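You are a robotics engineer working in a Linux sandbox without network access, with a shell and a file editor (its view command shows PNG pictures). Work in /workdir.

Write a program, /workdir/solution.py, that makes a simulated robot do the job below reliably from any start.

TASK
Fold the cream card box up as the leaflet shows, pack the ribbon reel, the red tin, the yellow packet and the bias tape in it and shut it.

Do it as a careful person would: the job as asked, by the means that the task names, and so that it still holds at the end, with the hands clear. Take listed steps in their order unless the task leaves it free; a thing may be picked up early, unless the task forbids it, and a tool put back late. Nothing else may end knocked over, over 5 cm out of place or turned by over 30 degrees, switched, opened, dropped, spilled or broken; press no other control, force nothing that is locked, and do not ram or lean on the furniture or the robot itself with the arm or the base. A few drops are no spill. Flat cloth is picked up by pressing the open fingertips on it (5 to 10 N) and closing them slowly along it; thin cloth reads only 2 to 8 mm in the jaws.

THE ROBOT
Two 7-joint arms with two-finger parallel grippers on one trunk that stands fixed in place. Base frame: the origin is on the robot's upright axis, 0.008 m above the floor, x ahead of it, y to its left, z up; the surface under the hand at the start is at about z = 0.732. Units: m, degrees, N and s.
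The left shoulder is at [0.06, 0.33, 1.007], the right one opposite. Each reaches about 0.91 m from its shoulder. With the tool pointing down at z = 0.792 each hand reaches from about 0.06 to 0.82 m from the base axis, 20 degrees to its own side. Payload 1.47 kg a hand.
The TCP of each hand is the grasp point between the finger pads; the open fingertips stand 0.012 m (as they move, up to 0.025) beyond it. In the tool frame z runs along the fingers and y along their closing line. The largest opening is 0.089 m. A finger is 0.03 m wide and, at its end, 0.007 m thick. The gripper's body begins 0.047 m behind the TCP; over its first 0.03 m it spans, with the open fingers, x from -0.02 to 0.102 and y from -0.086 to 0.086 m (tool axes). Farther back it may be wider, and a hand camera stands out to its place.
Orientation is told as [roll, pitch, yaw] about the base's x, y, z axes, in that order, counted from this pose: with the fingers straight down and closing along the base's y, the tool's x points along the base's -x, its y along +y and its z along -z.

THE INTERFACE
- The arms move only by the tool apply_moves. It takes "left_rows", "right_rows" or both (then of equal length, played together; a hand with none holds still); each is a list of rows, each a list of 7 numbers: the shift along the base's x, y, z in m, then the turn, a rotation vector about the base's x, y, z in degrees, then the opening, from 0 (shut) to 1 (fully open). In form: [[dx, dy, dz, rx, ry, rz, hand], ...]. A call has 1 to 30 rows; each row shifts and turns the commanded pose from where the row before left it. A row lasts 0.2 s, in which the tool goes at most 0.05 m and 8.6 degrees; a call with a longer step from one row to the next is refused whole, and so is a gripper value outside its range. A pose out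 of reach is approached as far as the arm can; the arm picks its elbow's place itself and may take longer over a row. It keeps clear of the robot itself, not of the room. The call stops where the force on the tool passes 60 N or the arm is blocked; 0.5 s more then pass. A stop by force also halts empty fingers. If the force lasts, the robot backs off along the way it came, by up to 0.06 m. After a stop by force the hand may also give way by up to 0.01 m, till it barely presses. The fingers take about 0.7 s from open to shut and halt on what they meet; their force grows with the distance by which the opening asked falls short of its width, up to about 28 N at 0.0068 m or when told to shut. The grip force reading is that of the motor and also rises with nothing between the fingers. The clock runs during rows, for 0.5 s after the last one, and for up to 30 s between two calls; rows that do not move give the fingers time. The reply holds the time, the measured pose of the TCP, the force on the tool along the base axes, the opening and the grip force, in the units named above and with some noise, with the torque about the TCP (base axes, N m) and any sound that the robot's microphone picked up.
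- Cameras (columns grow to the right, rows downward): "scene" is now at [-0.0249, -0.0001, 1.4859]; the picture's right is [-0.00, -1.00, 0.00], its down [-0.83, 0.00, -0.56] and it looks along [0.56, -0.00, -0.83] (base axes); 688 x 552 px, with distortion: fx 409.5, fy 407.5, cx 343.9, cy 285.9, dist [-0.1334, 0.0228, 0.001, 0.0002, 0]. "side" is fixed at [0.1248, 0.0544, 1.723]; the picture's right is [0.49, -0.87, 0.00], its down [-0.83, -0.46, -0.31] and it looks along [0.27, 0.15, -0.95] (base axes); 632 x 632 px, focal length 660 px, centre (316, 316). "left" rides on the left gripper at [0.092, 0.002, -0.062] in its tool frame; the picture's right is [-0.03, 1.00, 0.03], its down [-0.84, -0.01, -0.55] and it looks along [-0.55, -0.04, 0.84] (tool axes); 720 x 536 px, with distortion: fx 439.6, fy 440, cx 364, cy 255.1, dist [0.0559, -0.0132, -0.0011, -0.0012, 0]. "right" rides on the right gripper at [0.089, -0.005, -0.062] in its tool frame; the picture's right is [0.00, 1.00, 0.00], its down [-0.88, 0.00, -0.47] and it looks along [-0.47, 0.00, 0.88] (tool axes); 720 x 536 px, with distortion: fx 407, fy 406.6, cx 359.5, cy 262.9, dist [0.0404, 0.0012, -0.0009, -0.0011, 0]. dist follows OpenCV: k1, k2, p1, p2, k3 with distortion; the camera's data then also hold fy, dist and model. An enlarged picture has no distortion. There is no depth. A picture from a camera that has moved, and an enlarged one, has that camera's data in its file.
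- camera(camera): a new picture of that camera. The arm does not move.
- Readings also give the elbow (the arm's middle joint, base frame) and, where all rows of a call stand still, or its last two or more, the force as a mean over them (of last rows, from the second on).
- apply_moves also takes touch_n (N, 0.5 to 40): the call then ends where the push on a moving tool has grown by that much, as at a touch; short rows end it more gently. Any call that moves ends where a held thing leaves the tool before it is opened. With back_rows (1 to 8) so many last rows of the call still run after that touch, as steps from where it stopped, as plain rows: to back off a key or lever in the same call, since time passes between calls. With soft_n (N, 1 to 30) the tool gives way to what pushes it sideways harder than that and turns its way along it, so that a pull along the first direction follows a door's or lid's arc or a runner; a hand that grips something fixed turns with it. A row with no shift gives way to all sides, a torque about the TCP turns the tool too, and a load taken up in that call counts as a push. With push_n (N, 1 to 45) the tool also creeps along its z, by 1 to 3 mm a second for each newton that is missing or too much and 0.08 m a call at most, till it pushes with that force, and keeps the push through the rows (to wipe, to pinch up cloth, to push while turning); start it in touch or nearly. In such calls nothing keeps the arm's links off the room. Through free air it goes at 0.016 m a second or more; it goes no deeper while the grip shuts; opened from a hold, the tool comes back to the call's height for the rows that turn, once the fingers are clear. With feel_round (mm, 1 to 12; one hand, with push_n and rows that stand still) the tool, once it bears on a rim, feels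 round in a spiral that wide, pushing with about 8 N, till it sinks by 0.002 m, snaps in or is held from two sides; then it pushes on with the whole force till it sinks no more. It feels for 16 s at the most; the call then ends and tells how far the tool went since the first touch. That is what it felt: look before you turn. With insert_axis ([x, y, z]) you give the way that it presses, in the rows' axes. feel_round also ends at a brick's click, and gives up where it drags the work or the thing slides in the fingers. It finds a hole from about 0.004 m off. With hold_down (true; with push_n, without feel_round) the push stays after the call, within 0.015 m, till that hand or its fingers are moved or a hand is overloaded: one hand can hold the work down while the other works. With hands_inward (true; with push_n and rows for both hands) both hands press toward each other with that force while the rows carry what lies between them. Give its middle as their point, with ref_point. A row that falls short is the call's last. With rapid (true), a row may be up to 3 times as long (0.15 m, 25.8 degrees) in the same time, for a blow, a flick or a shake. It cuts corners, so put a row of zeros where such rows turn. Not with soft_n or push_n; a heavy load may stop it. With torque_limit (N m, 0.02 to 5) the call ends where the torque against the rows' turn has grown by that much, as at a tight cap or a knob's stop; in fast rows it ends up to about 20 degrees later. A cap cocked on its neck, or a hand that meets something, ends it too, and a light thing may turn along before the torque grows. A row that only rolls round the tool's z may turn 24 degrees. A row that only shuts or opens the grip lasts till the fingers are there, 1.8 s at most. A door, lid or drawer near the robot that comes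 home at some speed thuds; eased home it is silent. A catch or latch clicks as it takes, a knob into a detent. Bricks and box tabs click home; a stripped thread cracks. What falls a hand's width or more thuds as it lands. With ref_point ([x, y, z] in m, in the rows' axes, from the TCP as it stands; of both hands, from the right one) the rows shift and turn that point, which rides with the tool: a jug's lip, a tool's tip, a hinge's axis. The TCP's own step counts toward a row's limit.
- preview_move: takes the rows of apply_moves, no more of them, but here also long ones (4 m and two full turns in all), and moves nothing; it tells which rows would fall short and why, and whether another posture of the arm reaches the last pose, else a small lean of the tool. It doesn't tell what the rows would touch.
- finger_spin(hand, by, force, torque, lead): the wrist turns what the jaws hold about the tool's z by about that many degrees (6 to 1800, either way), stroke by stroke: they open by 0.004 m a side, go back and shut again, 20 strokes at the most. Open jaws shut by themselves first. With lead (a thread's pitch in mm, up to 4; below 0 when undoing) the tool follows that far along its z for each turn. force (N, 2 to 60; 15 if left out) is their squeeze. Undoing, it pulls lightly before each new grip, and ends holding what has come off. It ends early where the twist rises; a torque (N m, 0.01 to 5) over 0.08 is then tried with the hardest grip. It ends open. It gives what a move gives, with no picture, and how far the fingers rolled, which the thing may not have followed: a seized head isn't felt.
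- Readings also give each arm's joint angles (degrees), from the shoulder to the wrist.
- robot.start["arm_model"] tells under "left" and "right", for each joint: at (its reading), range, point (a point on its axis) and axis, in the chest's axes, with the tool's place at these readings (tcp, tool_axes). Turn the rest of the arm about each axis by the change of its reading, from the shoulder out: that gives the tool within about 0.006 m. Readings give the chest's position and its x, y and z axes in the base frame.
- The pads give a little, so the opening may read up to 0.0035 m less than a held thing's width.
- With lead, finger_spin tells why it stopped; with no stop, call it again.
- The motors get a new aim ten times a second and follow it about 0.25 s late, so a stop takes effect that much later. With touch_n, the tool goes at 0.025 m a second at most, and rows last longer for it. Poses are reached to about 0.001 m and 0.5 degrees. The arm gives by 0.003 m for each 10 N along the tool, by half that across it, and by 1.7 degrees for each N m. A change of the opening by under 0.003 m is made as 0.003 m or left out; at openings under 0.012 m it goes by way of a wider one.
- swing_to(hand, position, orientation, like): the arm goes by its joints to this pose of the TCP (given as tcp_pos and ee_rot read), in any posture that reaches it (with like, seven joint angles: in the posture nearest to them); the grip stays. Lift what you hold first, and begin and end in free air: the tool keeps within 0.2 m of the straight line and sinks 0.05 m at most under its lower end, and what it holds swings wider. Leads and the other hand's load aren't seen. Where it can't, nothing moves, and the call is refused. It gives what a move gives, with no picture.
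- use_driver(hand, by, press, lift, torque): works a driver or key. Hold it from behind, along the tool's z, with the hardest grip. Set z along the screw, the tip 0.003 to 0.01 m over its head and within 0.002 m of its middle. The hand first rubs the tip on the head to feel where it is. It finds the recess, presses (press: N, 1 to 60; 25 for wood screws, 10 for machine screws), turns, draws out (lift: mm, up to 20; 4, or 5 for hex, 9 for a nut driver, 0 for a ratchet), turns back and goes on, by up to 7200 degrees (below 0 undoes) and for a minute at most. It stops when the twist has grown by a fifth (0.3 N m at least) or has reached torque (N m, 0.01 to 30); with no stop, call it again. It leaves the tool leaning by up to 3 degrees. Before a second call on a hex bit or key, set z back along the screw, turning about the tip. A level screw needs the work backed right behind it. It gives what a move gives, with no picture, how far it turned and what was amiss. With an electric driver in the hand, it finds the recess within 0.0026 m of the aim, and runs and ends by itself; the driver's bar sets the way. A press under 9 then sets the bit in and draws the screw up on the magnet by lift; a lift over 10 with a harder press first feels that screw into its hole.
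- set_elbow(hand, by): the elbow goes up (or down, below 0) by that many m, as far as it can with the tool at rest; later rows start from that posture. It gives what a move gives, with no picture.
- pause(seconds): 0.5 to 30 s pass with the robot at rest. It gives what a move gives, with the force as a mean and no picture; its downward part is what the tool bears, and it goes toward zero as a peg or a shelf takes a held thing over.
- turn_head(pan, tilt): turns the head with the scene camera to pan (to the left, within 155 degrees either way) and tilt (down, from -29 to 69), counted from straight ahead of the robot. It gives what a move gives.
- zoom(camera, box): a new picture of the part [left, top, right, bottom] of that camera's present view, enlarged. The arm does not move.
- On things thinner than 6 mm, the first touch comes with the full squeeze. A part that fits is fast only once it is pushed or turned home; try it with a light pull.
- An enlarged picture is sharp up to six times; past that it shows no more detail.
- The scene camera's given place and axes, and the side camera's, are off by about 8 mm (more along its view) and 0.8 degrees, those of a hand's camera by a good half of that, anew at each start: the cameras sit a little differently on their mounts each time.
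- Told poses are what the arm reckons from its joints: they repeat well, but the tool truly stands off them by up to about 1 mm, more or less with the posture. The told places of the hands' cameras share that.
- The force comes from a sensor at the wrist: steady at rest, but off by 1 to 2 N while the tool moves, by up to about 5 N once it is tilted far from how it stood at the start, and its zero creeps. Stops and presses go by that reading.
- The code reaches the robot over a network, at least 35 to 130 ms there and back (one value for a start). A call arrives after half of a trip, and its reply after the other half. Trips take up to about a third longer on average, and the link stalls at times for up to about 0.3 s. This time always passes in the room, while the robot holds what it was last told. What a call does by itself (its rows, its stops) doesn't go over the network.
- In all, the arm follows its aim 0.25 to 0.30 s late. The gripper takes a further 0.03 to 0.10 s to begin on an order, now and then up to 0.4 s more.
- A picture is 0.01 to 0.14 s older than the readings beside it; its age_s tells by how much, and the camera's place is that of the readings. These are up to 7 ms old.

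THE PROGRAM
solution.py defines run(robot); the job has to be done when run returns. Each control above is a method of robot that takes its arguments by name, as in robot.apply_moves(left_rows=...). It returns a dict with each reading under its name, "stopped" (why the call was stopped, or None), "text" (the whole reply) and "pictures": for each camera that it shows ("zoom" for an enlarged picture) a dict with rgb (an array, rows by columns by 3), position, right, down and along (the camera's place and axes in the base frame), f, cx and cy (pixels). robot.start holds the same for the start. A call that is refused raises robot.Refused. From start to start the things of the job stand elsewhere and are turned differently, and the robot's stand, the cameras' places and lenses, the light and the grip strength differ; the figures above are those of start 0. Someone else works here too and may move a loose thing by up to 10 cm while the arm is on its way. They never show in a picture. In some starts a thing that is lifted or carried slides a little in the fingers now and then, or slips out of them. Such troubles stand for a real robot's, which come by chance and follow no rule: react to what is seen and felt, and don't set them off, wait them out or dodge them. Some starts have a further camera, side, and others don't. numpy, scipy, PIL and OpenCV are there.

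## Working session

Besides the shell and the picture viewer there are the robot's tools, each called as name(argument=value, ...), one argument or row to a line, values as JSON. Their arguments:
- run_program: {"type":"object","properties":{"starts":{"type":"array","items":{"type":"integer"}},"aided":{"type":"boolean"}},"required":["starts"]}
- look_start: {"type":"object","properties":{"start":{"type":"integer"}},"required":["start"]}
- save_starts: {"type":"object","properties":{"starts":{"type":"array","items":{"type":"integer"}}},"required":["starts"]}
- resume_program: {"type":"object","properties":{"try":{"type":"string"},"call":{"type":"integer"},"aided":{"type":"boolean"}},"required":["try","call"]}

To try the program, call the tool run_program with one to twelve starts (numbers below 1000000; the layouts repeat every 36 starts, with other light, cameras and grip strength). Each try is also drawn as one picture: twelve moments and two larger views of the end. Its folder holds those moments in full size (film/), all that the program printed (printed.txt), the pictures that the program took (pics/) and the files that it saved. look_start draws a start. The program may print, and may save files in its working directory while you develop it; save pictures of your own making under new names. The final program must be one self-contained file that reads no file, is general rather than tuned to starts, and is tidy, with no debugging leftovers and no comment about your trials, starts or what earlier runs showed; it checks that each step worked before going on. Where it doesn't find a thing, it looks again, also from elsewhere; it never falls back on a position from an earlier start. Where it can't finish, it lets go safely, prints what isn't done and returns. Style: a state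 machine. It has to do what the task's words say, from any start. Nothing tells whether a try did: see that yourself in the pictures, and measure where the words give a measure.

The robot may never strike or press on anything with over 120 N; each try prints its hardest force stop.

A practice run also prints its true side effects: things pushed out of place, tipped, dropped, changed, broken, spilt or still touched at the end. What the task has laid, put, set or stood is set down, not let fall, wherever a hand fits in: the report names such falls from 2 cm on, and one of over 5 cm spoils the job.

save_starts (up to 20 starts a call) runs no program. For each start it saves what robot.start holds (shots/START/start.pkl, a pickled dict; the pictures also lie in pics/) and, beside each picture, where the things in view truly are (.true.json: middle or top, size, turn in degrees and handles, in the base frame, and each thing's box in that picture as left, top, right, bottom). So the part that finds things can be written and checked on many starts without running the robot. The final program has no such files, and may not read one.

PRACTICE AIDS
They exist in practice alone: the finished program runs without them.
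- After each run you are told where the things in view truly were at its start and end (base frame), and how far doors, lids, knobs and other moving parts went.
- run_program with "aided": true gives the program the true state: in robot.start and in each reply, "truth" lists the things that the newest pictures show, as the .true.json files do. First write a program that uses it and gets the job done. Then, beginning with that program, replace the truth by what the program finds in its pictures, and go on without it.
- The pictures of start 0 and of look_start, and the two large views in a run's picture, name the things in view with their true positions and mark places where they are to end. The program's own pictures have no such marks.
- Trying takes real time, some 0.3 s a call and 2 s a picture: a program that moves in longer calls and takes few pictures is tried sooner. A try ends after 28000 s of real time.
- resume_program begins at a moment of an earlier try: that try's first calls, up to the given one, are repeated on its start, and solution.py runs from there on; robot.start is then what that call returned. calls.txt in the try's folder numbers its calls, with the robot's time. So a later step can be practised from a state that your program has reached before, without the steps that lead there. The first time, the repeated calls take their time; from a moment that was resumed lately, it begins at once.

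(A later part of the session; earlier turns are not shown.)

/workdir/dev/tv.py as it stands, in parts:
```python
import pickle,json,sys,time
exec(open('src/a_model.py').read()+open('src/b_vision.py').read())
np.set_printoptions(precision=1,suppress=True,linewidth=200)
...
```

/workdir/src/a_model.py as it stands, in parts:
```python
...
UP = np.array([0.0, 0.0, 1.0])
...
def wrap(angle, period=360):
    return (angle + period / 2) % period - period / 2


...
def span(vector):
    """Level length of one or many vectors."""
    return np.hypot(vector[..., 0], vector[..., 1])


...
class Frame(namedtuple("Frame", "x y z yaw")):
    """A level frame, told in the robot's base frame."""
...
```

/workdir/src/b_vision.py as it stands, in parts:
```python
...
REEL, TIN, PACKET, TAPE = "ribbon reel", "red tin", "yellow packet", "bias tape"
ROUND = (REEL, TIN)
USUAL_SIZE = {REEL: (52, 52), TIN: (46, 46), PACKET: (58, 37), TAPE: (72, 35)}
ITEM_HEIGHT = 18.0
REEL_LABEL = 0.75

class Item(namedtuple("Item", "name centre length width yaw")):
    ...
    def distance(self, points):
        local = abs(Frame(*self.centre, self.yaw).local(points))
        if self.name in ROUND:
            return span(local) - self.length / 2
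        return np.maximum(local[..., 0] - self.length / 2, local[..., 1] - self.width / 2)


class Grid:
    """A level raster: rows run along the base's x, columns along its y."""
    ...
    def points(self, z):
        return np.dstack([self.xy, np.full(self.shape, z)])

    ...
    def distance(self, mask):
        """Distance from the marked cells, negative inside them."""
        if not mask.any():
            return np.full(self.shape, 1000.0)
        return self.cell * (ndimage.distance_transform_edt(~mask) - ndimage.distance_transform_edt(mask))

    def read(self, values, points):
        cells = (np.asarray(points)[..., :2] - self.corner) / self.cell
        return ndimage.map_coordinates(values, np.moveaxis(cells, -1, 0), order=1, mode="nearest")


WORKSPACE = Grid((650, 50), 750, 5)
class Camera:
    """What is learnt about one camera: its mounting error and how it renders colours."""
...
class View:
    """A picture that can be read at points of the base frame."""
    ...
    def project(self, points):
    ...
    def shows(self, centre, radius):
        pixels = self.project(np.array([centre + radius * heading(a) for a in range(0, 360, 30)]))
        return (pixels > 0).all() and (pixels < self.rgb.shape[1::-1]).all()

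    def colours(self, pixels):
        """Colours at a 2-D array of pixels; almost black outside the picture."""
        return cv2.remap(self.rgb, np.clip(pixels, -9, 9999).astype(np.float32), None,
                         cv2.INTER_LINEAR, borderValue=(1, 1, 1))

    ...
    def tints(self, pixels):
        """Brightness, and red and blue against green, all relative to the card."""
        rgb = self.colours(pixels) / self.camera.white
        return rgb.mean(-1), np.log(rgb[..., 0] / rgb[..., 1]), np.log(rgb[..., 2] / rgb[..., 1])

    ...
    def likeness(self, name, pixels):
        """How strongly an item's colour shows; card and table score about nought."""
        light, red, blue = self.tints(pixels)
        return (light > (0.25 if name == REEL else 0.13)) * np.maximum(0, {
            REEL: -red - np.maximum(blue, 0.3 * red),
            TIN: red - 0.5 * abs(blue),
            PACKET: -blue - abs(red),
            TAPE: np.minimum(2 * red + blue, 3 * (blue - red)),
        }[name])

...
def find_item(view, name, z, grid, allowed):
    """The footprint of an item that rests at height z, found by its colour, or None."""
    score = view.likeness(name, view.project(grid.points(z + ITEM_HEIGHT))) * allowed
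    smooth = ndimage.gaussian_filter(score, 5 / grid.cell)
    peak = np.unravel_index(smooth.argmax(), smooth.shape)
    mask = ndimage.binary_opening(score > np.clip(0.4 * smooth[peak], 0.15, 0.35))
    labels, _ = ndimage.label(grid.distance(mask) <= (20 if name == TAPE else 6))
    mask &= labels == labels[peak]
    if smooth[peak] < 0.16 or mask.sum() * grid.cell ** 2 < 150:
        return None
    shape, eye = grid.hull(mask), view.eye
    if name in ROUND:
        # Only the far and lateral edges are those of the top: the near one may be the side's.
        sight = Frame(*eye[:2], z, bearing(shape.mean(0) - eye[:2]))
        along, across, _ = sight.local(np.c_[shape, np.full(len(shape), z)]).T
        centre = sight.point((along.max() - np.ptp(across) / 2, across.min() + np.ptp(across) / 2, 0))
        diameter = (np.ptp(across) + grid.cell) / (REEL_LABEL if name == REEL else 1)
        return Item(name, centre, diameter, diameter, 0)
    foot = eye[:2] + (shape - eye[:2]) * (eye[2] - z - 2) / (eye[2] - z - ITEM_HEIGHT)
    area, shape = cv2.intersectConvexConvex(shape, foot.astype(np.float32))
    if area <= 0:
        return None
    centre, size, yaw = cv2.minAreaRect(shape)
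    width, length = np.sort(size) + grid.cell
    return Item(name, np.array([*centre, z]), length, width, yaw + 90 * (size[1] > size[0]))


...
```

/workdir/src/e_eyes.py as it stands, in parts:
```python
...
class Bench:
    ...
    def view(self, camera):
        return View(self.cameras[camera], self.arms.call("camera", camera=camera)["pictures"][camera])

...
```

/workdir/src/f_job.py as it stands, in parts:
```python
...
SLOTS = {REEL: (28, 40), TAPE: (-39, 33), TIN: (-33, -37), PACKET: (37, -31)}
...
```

```bash
cd /workdir && cat dev/trace.py && cat lg.sh lastn.sh mont.py && ls dev runs | head -150
```

```text
# ======== development tracing (not part of the final program)
import sys, pickle, traceback, time
np.set_printoptions(precision=1, suppress=True, linewidth=200)
_NAMES=dict(zip(['right side','left side','right front ear','left front ear','right back ear','left back ear','front wall','wall top','inner wall','back wall','lid','right lid wing','left lid wing','lid flap'],'Sr Sl EFr EFl EBr EBl F T I B L Wr Wl Fl'.split()))
_T={}; _prev={}; _V=[]; _job=[None]; _n=[0]
def _f(a,p=0): return ','.join('%.*f'%(p,x) for x in a)
_call=Arms.call
def _traced(self,control,**kw):
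    r=_call(self,control,**kw); _n[0]+=1; job=_job[0]
    tr=r.get('truth') or []
    for t in tr if isinstance(tr,list) else tr['things']: _T[t['name']]=t
    st=[f for f in traceback.extract_stack()[:-1] if f.name not in('move','move_both','<listcomp>','play','view')]
    o='%d %s:%d %s'%(_n[0],st[-1].name,st[-1].lineno,'' if control=='apply_moves' else control)
    for h in HANDS:
        if h+'_rows' in kw or control=='pause':
            p=self.pose(h); o+=' %s(%s) w%.1f F(%s)'%(h[0],_f(job.box.local(p.position+p.axes[:,2]*tip_length(p.opening)),1),p.opening,_f(job.force(h),1))
    for n,k in _NAMES.items():
        t=_T.get('cream card box '+n)
        if t and abs(t['now']-_prev.get(k,0))>1.5: o+=' %s=%.0f'%(k,t['now']); _prev[k]=t['now']
    t=_T.get('cream card box')
    if t:
        e=np.r_[job.box.local(1000*np.array(t['centre']))[:2],wrap(t['yaw']-job.box.yaw,180),t['tilt']]
        if abs(e-_prev.get('e',0)).max()>.9: o+=' box(%s)'%_f(e,1); _prev['e']=e
    for l in r['text'].split('\n'):
        if l.startswith(('stopped','heard')) or 'out of reach' in l: o+=' !touch' if 'as much as' in l else ' !!'+l[:140]
    print(o)
    for k,p in (r.get('pictures') or {}).items():
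        _V.append(dict(n=_n[0],cam=kw['camera'],pic={**p,'rgb':cv2.imencode('.png',p['rgb'])[1]},truth=dict(_T),box=tuple(job.box),folds=dict(job.bench.folds),where=[f.name for f in st[-4:]]))
    return r
Arms.call=_traced
def _spy(name,fmt):
    g=globals()[name]
    def w(*a,**k):
        r=g(*a,**k); print('  #',name,fmt(r)); return r
    globals()[name]=w
def _sb(r):
    t=_T.get('cream card box'); e=' err(%s)'%_f(np.r_[r.box.local(1000*np.array(t['centre']))[:2],wrap(t['yaw']-r.box.yaw,180)],1) if t else ''
    return '%s n%d share %.2f doubt %.1f%s'%(_f(r.box,1),len(r.match.points),r.match.share,r.doubt,e)
_spy('sight_box',_sb); _spy('calibrate',lambda r:_f([*r[0],r[1]],2)); _spy('choose_place',_f)
_mi=Bench.measure_items
def _measure(self,view):
    seen=_mi(self,view); o=''
    for n in seen:
        it=self.items[n]; t=_T.get(n); o+=' %s(%s|%.0fx%.0f%s)'%(n.split()[1],_f(self.box.local(it.centre)[:2]),it.length,it.width,' e%.0f'%span(it.centre-1000*np.array(t['centre'])) if t else '')
    print('  # items',o); return seen
Bench.measure_items=_measure
for _s in list(State)[:-1]:
    def _mk(name):
        g=getattr(Job,name)
        def w(self): print('==',name,'call',_n[0],'t',self.arms.readings['time_s']); _save(self,name); return g(self)
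        return w
    setattr(Job,_s.name.lower(),_mk(_s.name.lower()))
_S={}
def _save(job,name):
    b=job.bench
    _S[_n[0]]=dict(state=name,box=tuple(map(float,b.box)),folds=dict(b.folds),items={n:(i.centre.tolist(),*map(float,i[2:])) for n,i in b.items.items()},cams={k:(c.mount.tolist(),None if c.white is None else c.white.tolist(),None if c.white is None else float(c.table_blue)) for k,c in b.cameras.items()},
        room=None if b.room is None else cv2.imencode('.png',(b.room>0).astype(np.uint8))[1].tobytes(),aim={h:[np.array(x).tolist() for x in p] for h,p in job.arms.aim.items()},seats={h:[np.array(x).tolist() for x in p] for h,p in job.seats.items()})
RESUME=None; STOP=None
def run(robot):
    sys.stdout=open('log.txt','w',buffering=1)
    job=_job[0]=Job(robot); state=State.SURVEY
    if RESUME:
        R=RESUME; b=job.bench; state=State[R['state'].upper()]; b.box=Frame(*R['box']); b.folds=R['folds']; _n[0]=R['n']
        b.items={n:Item(n,np.array(v[0]),*v[1:]) for n,v in R['items'].items()}
        for k,(m,w,t) in R['cams'].items():
            c=b.cameras[k]=Camera(1); c.mount=np.array(m); c.white=np.array(w,np.float32); c.table_blue=t
        b.room=WORKSPACE.distance(cv2.imdecode(np.frombuffer(R['room'],np.uint8),0)==0)
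        P=lambda v:Pose(np.array(v[0]),v[1],np.array(v[2]),v[3])
        job.arms.aim={h:P(v) for h,v in R['aim'].items()}; job.seats={h:P(v) for h,v in R['seats'].items()}
    if STOP: setattr(Job,STOP,lambda self:State.DONE)
    try: job.run(state)
    except Exception: traceback.print_exc(file=sys.stdout)
    print('END',' '.join('%s=%.0f'%(k,_T['cream card box '+n]['now']) for n,k in _NAMES.items() if 'cream card box '+n in _T))
    pickle.dump(dict(views=_V,states=_S),open('D.pkl','wb'))
def ONCE():
    def r(self,state): raise RuntimeError('no retry')
    Job.recover=r
#!/bin/bash
# lg.sh [run dir|-] [from regex] [lines]: condensed log
cd /workdir; D=runs/$1; [ -d "$D" -a -n "$1" ] || D=$(ls -d runs/* | tail -1); echo $D
sed -n "/${2:-.}/,\$p" $D/log.txt | grep -vE "^[0-9]+ (travel|view_from|stand_aside|rise|overview):[0-9]+ [^=!b]*$|^    |^  File" | cut -c1-170 | head -${3:-100}
#!/bin/bash
cd /workdir; date; N=$(ls runs | tail -1 | cut -d_ -f1); for D in runs/${N}_*; do echo == $D $(wc -l < $D/calls.txt) calls; grep -E "${1:-.}" $D/log.txt; done
import sys
from PIL import Image, ImageDraw
def mont(files,out,cols=2,w=None):
    ims=[Image.open(f).convert('RGB') for f in files]
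    if w: ims=[i.resize((w,int(i.height*w/i.width)),Image.LANCZOS) for i in ims]
    W=max(i.width for i in ims);H=max(i.height for i in ims)
    M=Image.new('RGB',(W*cols,H*((len(ims)+cols-1)//cols)))
    for k,i in enumerate(ims):
        ImageDraw.Draw(i).text((3,3),files[k].split('/')[-1],fill=(255,0,0))
        M.paste(i,((k%cols)*W,(k//cols)*H))
    M.save(out)
if __name__=='__main__':
    mont(sys.argv[4:],sys.argv[1],int(sys.argv[2]),int(sys.argv[3]) or None)
dev:
c2.py
clear.py
e1.py
e10.py
e11.py
e12.py
e13.py
e14.py
e15.py
e16.py
e17.py
e18.py
e19.py
e2.py
e20.py
e21.py
e22.py
e23.py
e24.py
e25.py
e26.py
e27.py
e28.py
e3.py
e4.py
e5.py
e6.py
e7.py
e8.py
e9.py
fing.py
fitk.py
front.py
geo.py
lib0.py
r2.py
rect.py
tint.py
tint2.py
tmap.py
top.py
tplan.py
trace.py
tv.py

runs:
003_start0
004_start0
005_start0
006_start0
007_start0
008_start0
009_start0
010_start0
011_start0
012_start0
013_start22
014_start22
015_start22
016_start12
016_start22
016_start58
016_start94
017_start22
018_start22
019_start22
020_start22
021_start22
022_start22
023_start22
024_start22
025_start22
026_start12
026_start22
026_start58
027_start58
028_start58
029_start58
030_start58
031_start58
032_start58
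033_start58
034_start58
035_start58
036_start58
037_start58
038_start58
039_start58
040_start58
041_start58
042_start58
043_start58
044_start58
045_start12
045_start2
045_start22
045_start23
045_start28
045_start29
045_start5
045_start8
046_start12
046_start15
046_start22
046_start28
046_start29
046_start5
047_start12
047_start22
047_start29
048_start12
049_start12
050_start12
051_start12
052_start12
053_start12
053_start22
053_start28
053_start5
054_start10
054_start12
054_start13
054_start16
054_start17
054_start21
054_start27
054_start33
054_start4
054_start9
055_start12
056_start12
057_start12
058_start14
058_start16
058_start22
058_start27
058_start3
058_start33
```

```bash
cd /workdir && grep -E "items|Setback|==" runs/058_start14/log.txt | tail -20; cat > dev/ld.py <<'E'
import sys,pickle,cv2,numpy as np
sys.path.insert(0,'/workdir')
import glob
src=''.join(open(f).read() for f in sorted(glob.glob('/workdir/src/*.py')))
exec(compile(src,'src','exec'))
np.set_printoptions(precision=1,suppress=True,linewidth=200)
def load(run):
    D=pickle.load(open(f'/workdir/runs/{run}/D.pkl','rb'))
    S=D['states'][max(D['states'])]; cams={}
    for k,(m,w,t) in S['cams'].items():
        c=cams[k]=Camera(1); c.mount=np.array(m); c.white=None if w is None else np.array(w,np.float32); c.table_blue=t
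    for v in D['views']:
        v['pic']['rgb']=cv2.imdecode(v['pic']['rgb'],1); v['view']=View(cams[v['cam']],v['pic']); v['box']=Frame(*v['box'])
    return D['views'],S
E
cat > /tmp/t.py <<'E'
exec(open('/workdir/dev/ld.py').read())
from PIL import Image
ims=[]
for run in ('058_start14','058_start33','058_start3'):
    V,S=load(run); k=0
    for v in V:
        if v['cam']=='right' and 'pick' in v['where']:
            t=v['truth'].get(REEL); c=1000*np.array(t['centre'])
            g=Grid(c,150,1); it=find_item(v['view'],REEL,v['box'].z,g,True)
            print(run,v['n'],it and (it.centre-c,it.length),t.get('size'))
            if k<2: ims.append(v['pic']['rgb'])
            k+=1
Image.fromarray(np.vstack([np.hstack(ims[i:i+2]) for i in (0,2,4)])).resize((1000,1116)).save('/workdir/m.png')
E
python3 /tmp/t.py
```

```text
== survey call 0 t 0.0
== place_blank call 14 t 31.1
  # items  reel(-26,-217|48x48 e3) tin(-87,-225|44x44 e2)
  # items  reel(-10,-224|42x42 e16) tin(-87,-225|44x44 e3)
  # items  reel(-10,-224|43x43 e17) tin(-86,-225|44x44 e3)
  # items  reel(-27,-216|49x49 e3) tin(-87,-226|44x44 e3) packet(60,-251|56x37 e1)
  # items  reel(-27,-216|49x49 e3) tin(-87,-226|44x44 e3) packet(60,-251|56x37 e1)
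  # items  reel(-10,-224|42x42 e16) tin(-87,-225|44x44 e3)
  # items  reel(-10,-224|43x43 e16) tin(-87,-225|44x44 e3)
  # items  reel(-26,-216|48x48 e3) tin(-86,-226|44x44 e3) packet(61,-251|56x37 e1)
Setback in laying the blank within reach: the ribbon reel cannot be seen from close by.
058_start14 18 (array([ -0.5,   3. , -10.2]), np.float64(47.69894207840551)) [0.046, 0.046, 0.021]
058_start14 21 (array([ 15.2,  -6.2, -10.2]), np.float64(42.92935421383515)) [0.046, 0.046, 0.021]
058_start14 24 (array([ -0.7,   3.4, -10.2]), np.float64(48.303612698004905)) [0.046, 0.046, 0.021]
058_start14 27 (array([ 15.1,  -5.8, -10.2]), np.float64(42.198418313196875)) [0.046, 0.046, 0.021]
058_start14 30 (array([ -0.1,   3.4, -10.2]), np.float64(48.29839603641662)) [0.046, 0.046, 0.021]
058_start33 19 (array([ 6.4, -9.9, -9.8]), np.float64(47.90381586600557)) [0.047, 0.047, 0.02]
058_start33 22 (array([-3. ,  6.8, -9.8]), np.float64(35.701511200531705)) [0.047, 0.047, 0.02]
058_start33 28 (array([  9.4, -16.5,  -9.8]), np.float64(40.64221549467925)) [0.047, 0.047, 0.02]
058_start33 31 (array([-1.7,  2.6, -9.8]), np.float64(47.978152224805605)) [0.047, 0.047, 0.02]
058_start33 34 (array([ 8.7, -8.9, -9.8]), np.float64(45.685298010552714)) [0.047, 0.047, 0.02]
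058_start3 18 None [0.05, 0.05, 0.019]
058_start3 21 None [0.05, 0.05, 0.019]
058_start3 209 (array([-0.5,  2. , -9.2]), np.float64(49.51423380995411)) [0.05, 0.05, 0.019]
058_start3 212 (array([ 12.6, -12. ,  -9.2]), np.float64(48.460375971458895)) [0.05, 0.05, 0.019]
058_start3 215 (array([-1.5,  2. , -9.2]), np.float64(49.47730044340756)) [0.05, 0.05, 0.019]
058_start3 218 (array([ 14.1, -12.6,  -9.2]), np.float64(45.819213822181915)) [0.05, 0.05, 0.019]
058_start3 221 (array([-1. ,  2. , -9.2]), np.float64(50.46594488887317)) [0.05, 0.05, 0.019]
```

View /workdir/m.png

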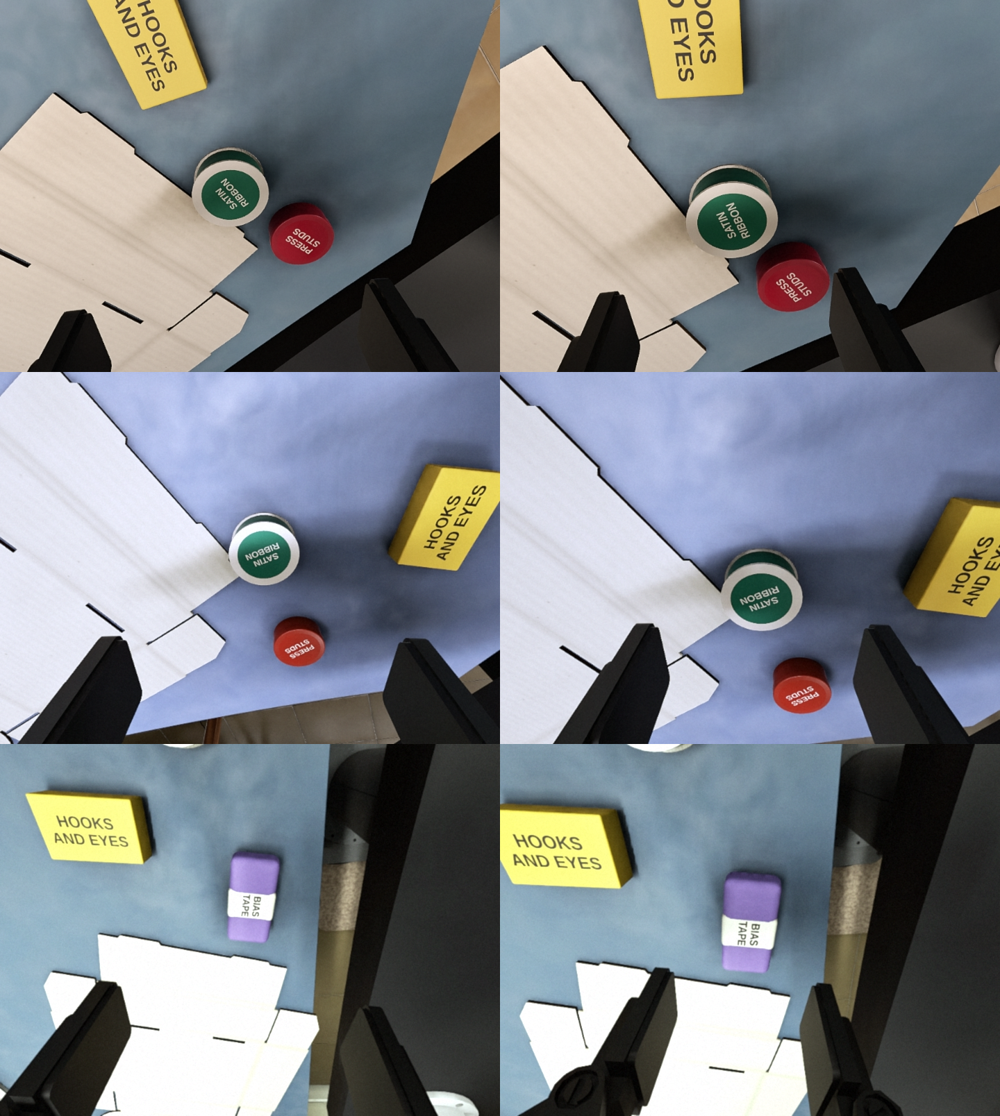

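```bash
cd /workdir && cat > /tmp/t.py <<'E'
exec(open('/workdir/dev/ld.py').read())
from PIL import Image
ims=[]
for run,ns in (('058_start14',(18,21)),('058_start33',(19,22,28)),('058_start3',(212,))):
    V,S=load(run); k=0
    for v in V:
        if v['n'] in ns:
            t=v['truth'].get(REEL); c=1000*np.array(t['centre']); view=v['view']
            g=Grid(c,50,0.5); px=view.project(g.points(v['box'].z+18)); sc=view.likeness(REEL,px); l,r,b=view.tints(px)
            G=lambda a:np.dstack([np.clip(a*255,0,255)]*3)
            ims.append(np.vstack([np.clip(view.colours(px)-10,0,255),G(sc),G(l*2),G(-r)]).astype(np.uint8))
            print(run,v['n'],view.camera.white,np.percentile(l[80:120,80:120],[10,50]).round(2).tolist())
Image.fromarray(np.hstack(ims)).save('/workdir/m.png')
E
python3 /tmp/t.py
```

```text
058_start14 18 [228.  213.  197.9] [0.28, 0.31]
058_start14 21 [228.  213.  197.9] [0.21, 0.3]
058_start33 19 [243.1 245.2 257.6] [0.25, 0.44]
058_start33 22 [243.1 245.2 257.6] [0.21, 0.27]
058_start33 28 [243.1 245.2 257.6] [0.22, 0.33]
058_start3 212 [264.8 264.7 264.7] [0.23, 0.34]
```

View /workdir/m.png

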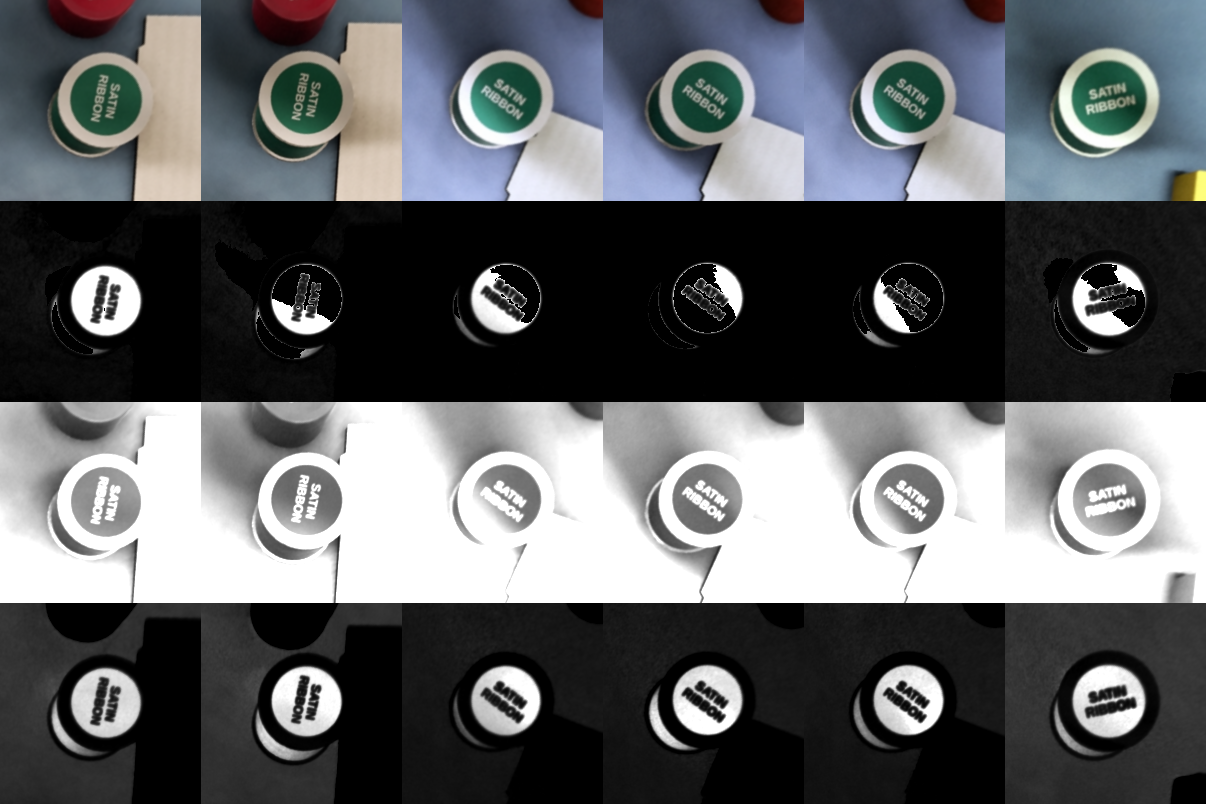

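```bash
cd /workdir && python3 - <<'E'
import re
p='src/b_vision.py'; s=open(p).read()
s=s.replace('''        return (light > (0.25 if name == REEL else 0.13)) * np.maximum(0, {
            REEL: -red - np.maximum(blue, 0.3 * red),
            TIN: red - 0.5 * abs(blue),
            PACKET: -blue - abs(red),
            TAPE: np.minimum(2 * red + blue, 3 * (blue - red)),
        }[name])''','''        return (light > 0.12) * np.clip({
            REEL: -red - np.maximum(blue, 0.3 * red),
            TIN: red - 0.5 * abs(blue),
            PACKET: -blue - abs(red),
            TAPE: np.minimum(2 * red + blue, 3 * (blue - red)),
        }[name], 0, 0.9)''')
s=s.replace("grid.distance(mask) <= (20 if name == TAPE else 6))","grid.distance(mask) <= PRINT_GAP[name] / 2)")
s=s.replace("ITEM_HEIGHT = 18.0\n","PRINT_GAP = {REEL: 4, TIN: 12, PACKET: 12, TAPE: 40}\nITEM_HEIGHT = 18.0\n")
open(p,'w').write(s)
E
cat dev/tmap.py | head -50; python3 - <<'E'
import pickle
D=pickle.load(open('/workdir/runs/054_start10/D.pkl','rb'))
print({k:(list(v.keys()) if isinstance(v,dict) else type(v)) for k,v in D.items()})
E
```

```text
exec(open('dev/tv.py').read().split("if __name")[0])
import glob
def cases():
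    for s in range(36):
        st=pickle.load(open(f'shots/{s}/start.pkl','rb')); T=json.load(open(glob.glob(f'shots/{s}/pics/*scene.true.json')[0])); T=T if isinstance(T,list) else T['things']
        if s in (9,12,17,13,21,27,33,4,10,16):
            D=pickle.load(open(f'runs/054_start{s}/D.pkl','rb')); yield s,D['scene'],D['truth'],st
        else: yield s,st['pictures']['scene'],T,st
if __name__=='__main__':
  tiles=[]
  for s,pic,T,st in cases():
    tb=truebox(T); v=View(Camera(1),pic); box=search_box(v,Frame(520,100,TABLE_Z,0),{},350,180); room=map_table(v,box)
    g=Grid((550,0),500,2); allowed=WORKSPACE.read(room,g.xy)>-5; o=[]
    for n in(REEL,TIN,PACKET,TAPE):
        t=[t for t in T if t['name']==n]; it=find_item(v,n,box.z,g,allowed)
        o.append(('hid' if it is None else 'GHOST') if not t else 'NONE' if it is None else '%.0f'%span(it.centre-1000*np.array(t[0]['centre'])))
    print(s,st['head pan, tilt'],(np.array(box)-tb).round(),*o)
    im=np.clip(v.colours(v.project(WORKSPACE.points(box.z)))-10,0,255).astype(np.uint8); im[abs(room)<6]=(255,0,0)
    im=np.ascontiguousarray(im[40:230,20:280][::-1,::-1]); cv2.putText(im,str(s),(2,14),0,.5,(0,255,0)); tiles.append(im)
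  cv2.imwrite('m.png',np.vstack([np.hstack(tiles[i:i+6]) for i in range(0,36,6)])[...,::-1])
{'scene': ['position', 'right', 'down', 'along', 'f', 'cx', 'cy', 'fy', 'dist', 'model', 'age_s', 'rgb'], 'truth': <class 'list'>, 'zoom': ['position', 'right', 'down', 'along', 'f', 'cx', 'cy', 'age_s', 'rgb'], 'l1': ['position', 'right', 'down', 'along', 'f', 'cx', 'cy', 'fy', 'dist', 'model', 'age_s', 'rgb'], 'l1p': <class 'tuple'>, 'l2': ['position', 'right', 'down', 'along', 'f', 'cx', 'cy', 'fy', 'dist', 'model', 'age_s', 'rgb'], 'l2p': <class 'tuple'>, 'touch': <class 'numpy.float64'>, 'r1': ['position', 'right', 'down', 'along', 'f', 'cx', 'cy', 'fy', 'dist', 'model', 'age_s', 'rgb'], 'r1p': <class 'tuple'>, 'ribbon reel': ['position', 'right', 'down', 'along', 'f', 'cx', 'cy', 'fy', 'dist', 'model', 'age_s', 'rgb'], 'ribbon reelp': <class 'tuple'>, 'ribbon reelt': ['name', 'centre', 'size', 'yaw', 'tilt', 'foot_top_z'], 'red tin': ['position', 'right', 'down', 'along', 'f', 'cx', 'cy', 'fy', 'dist', 'model', 'age_s', 'rgb'], 'red tinp': <class 'tuple'>, 'red tint': ['name', 'centre', 'size', 'yaw', 'tilt', 'foot_top_z'], 'yellow packet': ['position', 'right', 'down', 'along', 'f', 'cx', 'cy', 'fy', 'dist', 'model', 'age_s', 'rgb'], 'yellow packetp': <class 'tuple'>, 'yellow packett': ['name', 'centre', 'size', 'yaw', 'tilt', 'foot_top_z'], 'bias tape': ['position', 'right', 'down', 'along', 'f', 'cx', 'cy', 'fy', 'dist', 'model', 'age_s', 'rgb'], 'bias tapep': <class 'tuple'>, 'bias tapet': ['name', 'centre', 'size', 'yaw', 'tilt', 'foot_top_z']}
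```

```bash
cd /workdir && head -20 dev/tv.py; cat > dev/titems.py <<'E'
exec(open('/workdir/dev/ld.py').read())
import os
from collections import defaultdict
E=defaultdict(list); pat=sys.argv[1] if len(sys.argv)>1 else '05[5-9]*'
for d in sorted(glob.glob(f'/workdir/runs/{pat}/D.pkl')):
    run=d.split('/')[-2]; V,S=load(run)
    room=WORKSPACE.distance(cv2.imdecode(np.frombuffer(S['room'],np.uint8),0)==0)
    for v in V:
        if not ({'pick','pack','overview'}&set(v['where'])): continue
        view=v['view']
        for n in SLOTS:
            t=v['truth'].get(n)
            if not t: continue
            c=1000*np.array(t['centre']); size=1000*np.array(t['size'])
            if not view.shows(c+UP*10,size[:2].max()/2+6): continue
            g=Grid(c,150,1) if v['cam']!='scene' else Grid((550,0),500,2)
            it=find_item(view,n,c[2]-size[2]/2,g,WORKSPACE.read(room,g.xy)>-5)
            if not it or span(it.centre-c)>(4.5 if v['cam']!='scene' else 12) or (v['cam']!='scene' and abs(it.width-size[:2].min())>5): print(run,v['n'],v['cam'],v['where'][-2:],n,it and ((it.centre-c)[:2],round(it.length),round(it.width)),size)
            elif v['cam']!='scene': E[n].append((span(it.centre-c),it.length-size[:2].max(),it.width-size[:2].min(),0 if n in ROUND else wrap(it.yaw-t['yaw']-90*(size[1]>size[0]),180),size[2]))
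for n,e in E.items(): e=np.array(e); print(n,len(e),e.mean(0),e.min(0),e.max(0))
E
python3 dev/titems.py; sed -i "s#^exec(open('dev/tv.py').*#exec(open('dev/ld.py').read()); import json\ndef truebox(T):\n    t=[t for t in T if t['name']=='cream card box'][0]; c=1000*np.array(t['centre']); return Frame(c[0],c[1],c[2]-1.5,t['yaw'])#" dev/tmap.py; python3 dev/tmap.py | awk '{printf "%s: %s %s %s %s | ", $1,$(NF-3),$(NF-2),$(NF-1),$NF}'
```

```text
import pickle,json,sys,time
exec(open('src/a_model.py').read()+open('src/b_vision.py').read())
np.set_printoptions(precision=1,suppress=True,linewidth=200)
CEN={'':(0,0),' left side':(-113.1,0),' right side':(113.1,0),' front wall':(0,-108.2),' back wall':(0,108.2),' wall top':(0,-138.1),' inner wall':(0,-167.5),' lid':(0,211.2),' lid flap':(0,310.2),
' left back ear':(-113.1,107.7),' right back ear':(113.1,107.7),' left front ear':(-113.1,-107.7),' right front ear':(113.1,-107.7)}
def truebox(T):
    T={t['name']:t for t in T}; A=[];B=[]
    for k,c in CEN.items():
        if 'cream card box'+k in T: A.append(c); B.append(T['cream card box'+k]['centre'][:2])
    A=np.array(A)@[1,1j]; B=1000*np.array(B)@[1,1j]; r=np.vdot(A-A.mean(),B-B.mean()); r/=abs(r); o=B.mean()-r*A.mean()
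    return Frame(o.real,o.imag,1000*T['cream card box']['foot_top_z'][0],np.degrees(np.angle(r)))
def ierr(it,t):
    if it is None: return 'NONE'
    e=it.centre[:2]-1000*np.array(t['centre'][:2])
    return '%.0f/%+.0f%+.0f/%.0f'%(np.hypot(*e),it.length-1000*t['size'][0],it.width-1000*t['size'][1],0 if it.name in ROUND else wrap(it.yaw-t['yaw'],180))
if __name__=='__main__':
  for s in (9,12,17,13,21,27,33,4,10,16):
    D=pickle.load(open(f'runs/054_start{s}/D.pkl','rb')); tb=truebox(D['truth']); t0=time.time()
    S,L,R=Camera(1),Camera(.6),Camera(.6)
    sc=View(S,D['scene']); box=search_box(sc,Frame(500,100,TABLE_Z,0),{},range(-180,180,4)); e0=np.array(box)-tb
057_start12 284 scene ['shut', 'overview'] ribbon reel (array([ 208.6, -411.8]), 655, 655) [50. 50. 20.]
057_start12 284 scene ['shut', 'overview'] bias tape None [68. 33. 17.]
057_start12 284 scene ['shut', 'overview'] red tin None [44. 44. 19.]
057_start12 284 scene ['shut', 'overview'] yellow packet None [54. 34. 17.]
058_start16 37 right ['park', 'pick'] red tin (array([-18. ,   3.6]), 16, 16) [43. 43. 18.]
058_start27 25 right ['park', 'pick'] ribbon reel (array([-8. , -5.2]), 36, 36) [49. 49. 20.]
bias tape 11 [ 1.3 -2.   0.3  0.  17.5] [ 0.4 -2.9 -0.8 -0.5 17. ] [ 1.8  0.3  1.8  0.6 19. ]
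ribbon reel 22 [ 2.7  0.8  0.8  0.  20. ] [ 1.6 -0.8 -0.8  0.  19. ] [ 3.6  3.   3.   0.  21. ]
red tin 17 [ 1.6  0.2  0.2  0.  17.6] [ 0.8 -1.6 -1.6  0.  17. ] [ 3.4  1.5  1.5  0.  19. ]
yellow packet 14 [ 0.9  0.3  1.2  0.6 16.7] [ 0.6 -0.7  0.5 -0.4 16. ] [ 1.8  1.7  2.2  1.4 17. ]
0: 11 13 10 12 | 1: 7 5 4 4 | 2: 3 10 10 6 | 3: 16 18 17 14 | 4: 20 12 13 12 | 5: 10 9 16 11 | 6: 9 8 8 8 | 7: 19 14 11 12 | 8: 8 7 10 8 | 9: 20 23 19 25 | 10: 27 30 20 26 | 11: 10 11 17 12 | 12: 5 5 8 7 | 13: 17 15 19 23 | 14: 7 7 6 5 | 15: 12 13 14 12 | 16: 35 24 28 36 | 17: 7 13 11 11 | 18: 13 13 10 11 | 19: 14 11 12 13 | 20: 27 19 22 24 | 21: 8 13 7 9 | 22: 15 19 15 17 | 23: 6 6 6 8 | 24: 10 11 10 10 | 25: 18 20 18 18 | 26: 9 12 6 7 | 27: 9 15 11 9 | 28: 14 15 20 16 | 29: 17 19 16 20 | 30: 18 17 16 19 | 31: 14 18 16 15 | 32: 4 4 4 5 | 33: 12 9 7 11 | 34: 22 17 21 17 | 35: 6 7 10 4 | 
```

```bash
cd /workdir && python3 - <<'E'
import json,glob,numpy as np
from collections import defaultdict
S=defaultdict(list)
for f in glob.glob('shots/*/pics/*.true.json'):
    T=json.load(open(f)); T=T if isinstance(T,list) else T['things']
    for t in T:
        if 'box' not in t['name'] and 'size' in t: S[t['name']].append([*t['size'],t.get('tilt',0)/1000])
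for k,v in S.items(): v=1000*np.array(v); print(k,len(v),v.min(0),v.mean(0).round(1),v.max(0))
E
./lg.sh 058_start22 "== wings" 60
```

```text
ribbon reel 160 [46. 46. 18.  0.] [49.4 49.4 19.8  0. ] [54. 54. 22.  0.]
red tin 160 [42. 42. 17.  0.] [45.1 45.1 18.   0. ] [48. 48. 19.  0.]
yellow packet 160 [52. 33. 16.  0.] [56.9 36.6 17.   0. ] [61. 39. 18.  0.]
bias tape 160 [65. 31. 17.  0.] [69.6 33.9 18.   0. ] [75. 37. 19.  0.]
leaflet 16 [420. 193. 265.   0.] [420. 193. 265.   0.] [420. 193. 265.   0.]
runs/058_start22
== wings call 120 t 284.1
  # sight_box 439.9,38.7,732.6,4.9 n271 share 0.94 doubt 0.7 err(-0.9,0.4,0.1)
123 travel:612  r(-0.9,169.2,108.5) w0.0 F(0.3,-0.1,-0.5) box(-0.9,0.4,0.1,0.0)
125 brace:962  r(-0.7,167.1,10.0) w0.0 F(-4.3,-2.4,38.8)
  # sight_box 440.0,38.9,732.6,4.9 n251 share 0.85 doubt 0.8 err(-1.0,0.2,0.1)
128 brace:962  r(-0.8,167.0,10.0) w0.0 F(-9.9,-2.1,39.4)
131 pry:994  l(81.5,237.6,1.9) w89.2 F(14.1,-0.3,1.9)
132 pry:1002  l(66.4,237.8,34.7) w89.2 F(12.1,1.3,7.2) Wr=48
133 pry:1003  l(88.5,237.7,17.6) w88.8 F(-0.1,0.3,0.1) Wr=20
134 fold_up:1023  l(36.2,238.6,37.8) w88.8 F(3.8,0.1,0.5) Wr=94
135 fold_up:1031  l(9.2,238.5,20.4) w88.8 F(2.9,0.2,2.9) Wr=156
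136 fold_up:1034 pause l(7.4,238.3,19.5) w88.8 F(2.6,0.3,2.5) r(-0.2,166.9,9.8) w0.0 F(-9.6,-1.8,39.0) Wr=159
137 fold_up:1035  l(54.9,238.9,33.8) w88.8 F(-0.1,0.4,-0.1) Wr=94
  # sight_box 440.4,38.9,732.6,5.0 n249 share 0.81 doubt 0.8 err(-1.4,0.3,-0.0)
140 brace:962  r(-0.2,167.0,9.8) w0.0 F(1.7,-2.4,38.0)
143 pry:994  l(-82.1,237.9,2.3) w89.2 F(-11.6,0.3,0.7)
144 pry:1002  l(-62.0,237.8,35.8) w88.8 F(-0.2,0.3,0.2)
145 pry:1003  l(-90.1,237.8,17.1) w88.8 F(-0.2,0.5,0.1)
146 fold_up:1023  l(-35.3,238.5,36.8) w88.8 F(0.1,0.3,-0.1)
Setback in folding up the lid's wings: the panel did not come up.
Traceback (most recent call last):
RuntimeError: no retry
END Sr=89 Sl=89 EFr=90 EFl=90 EBr=92 EBl=91 F=90 T=82 I=97 B=-0 L=0 Wr=94 Wl=0 Fl=0
```

```bash
cd /workdir && cat > /tmp/t.py <<'E'
exec(open('/workdir/dev/ld.py').read())
from PIL import Image
ims=[]
for run in ('058_start3','058_start27'):
    V,S=load(run); last={}
    for v in V:
        for w in ('back_ears','front_ears','flap','pack'):
            if w in v['where'] and 'locate' in v['where']: last[w]=v
    for w,v in last.items(): ims.append(cv2.resize(v['pic']['rgb'],(540,402),interpolation=cv2.INTER_AREA)); print(run,w,v['n'])
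Image.fromarray(np.hstack([np.vstack(ims[:4]),np.vstack(ims[4:])])).save('/workdir/m.png')
E
python3 /tmp/t.py
```

```text
058_start3 back_ears 92
058_start3 front_ears 118
058_start3 flap 202
058_start3 pack 206Traceback (most recent call last):
  File "/tmp/t.py", line 10, in <module>
    Image.fromarray(np.hstack([np.vstack(ims[:4]),np.vstack(ims[4:])])).save('/workdir/m.png')
                                                  ~~~~~~~~~^^^^^^^^^
    return _nx.concatenate(arrs, 0, dtype=dtype, casting=casting)
           ~~~~~~~~~~~~~~~^^^^^^^^^^^^^^^^^^^^^^^^^^^^^^^^^^^^^^^
ValueError: need at least one array to concatenate
```

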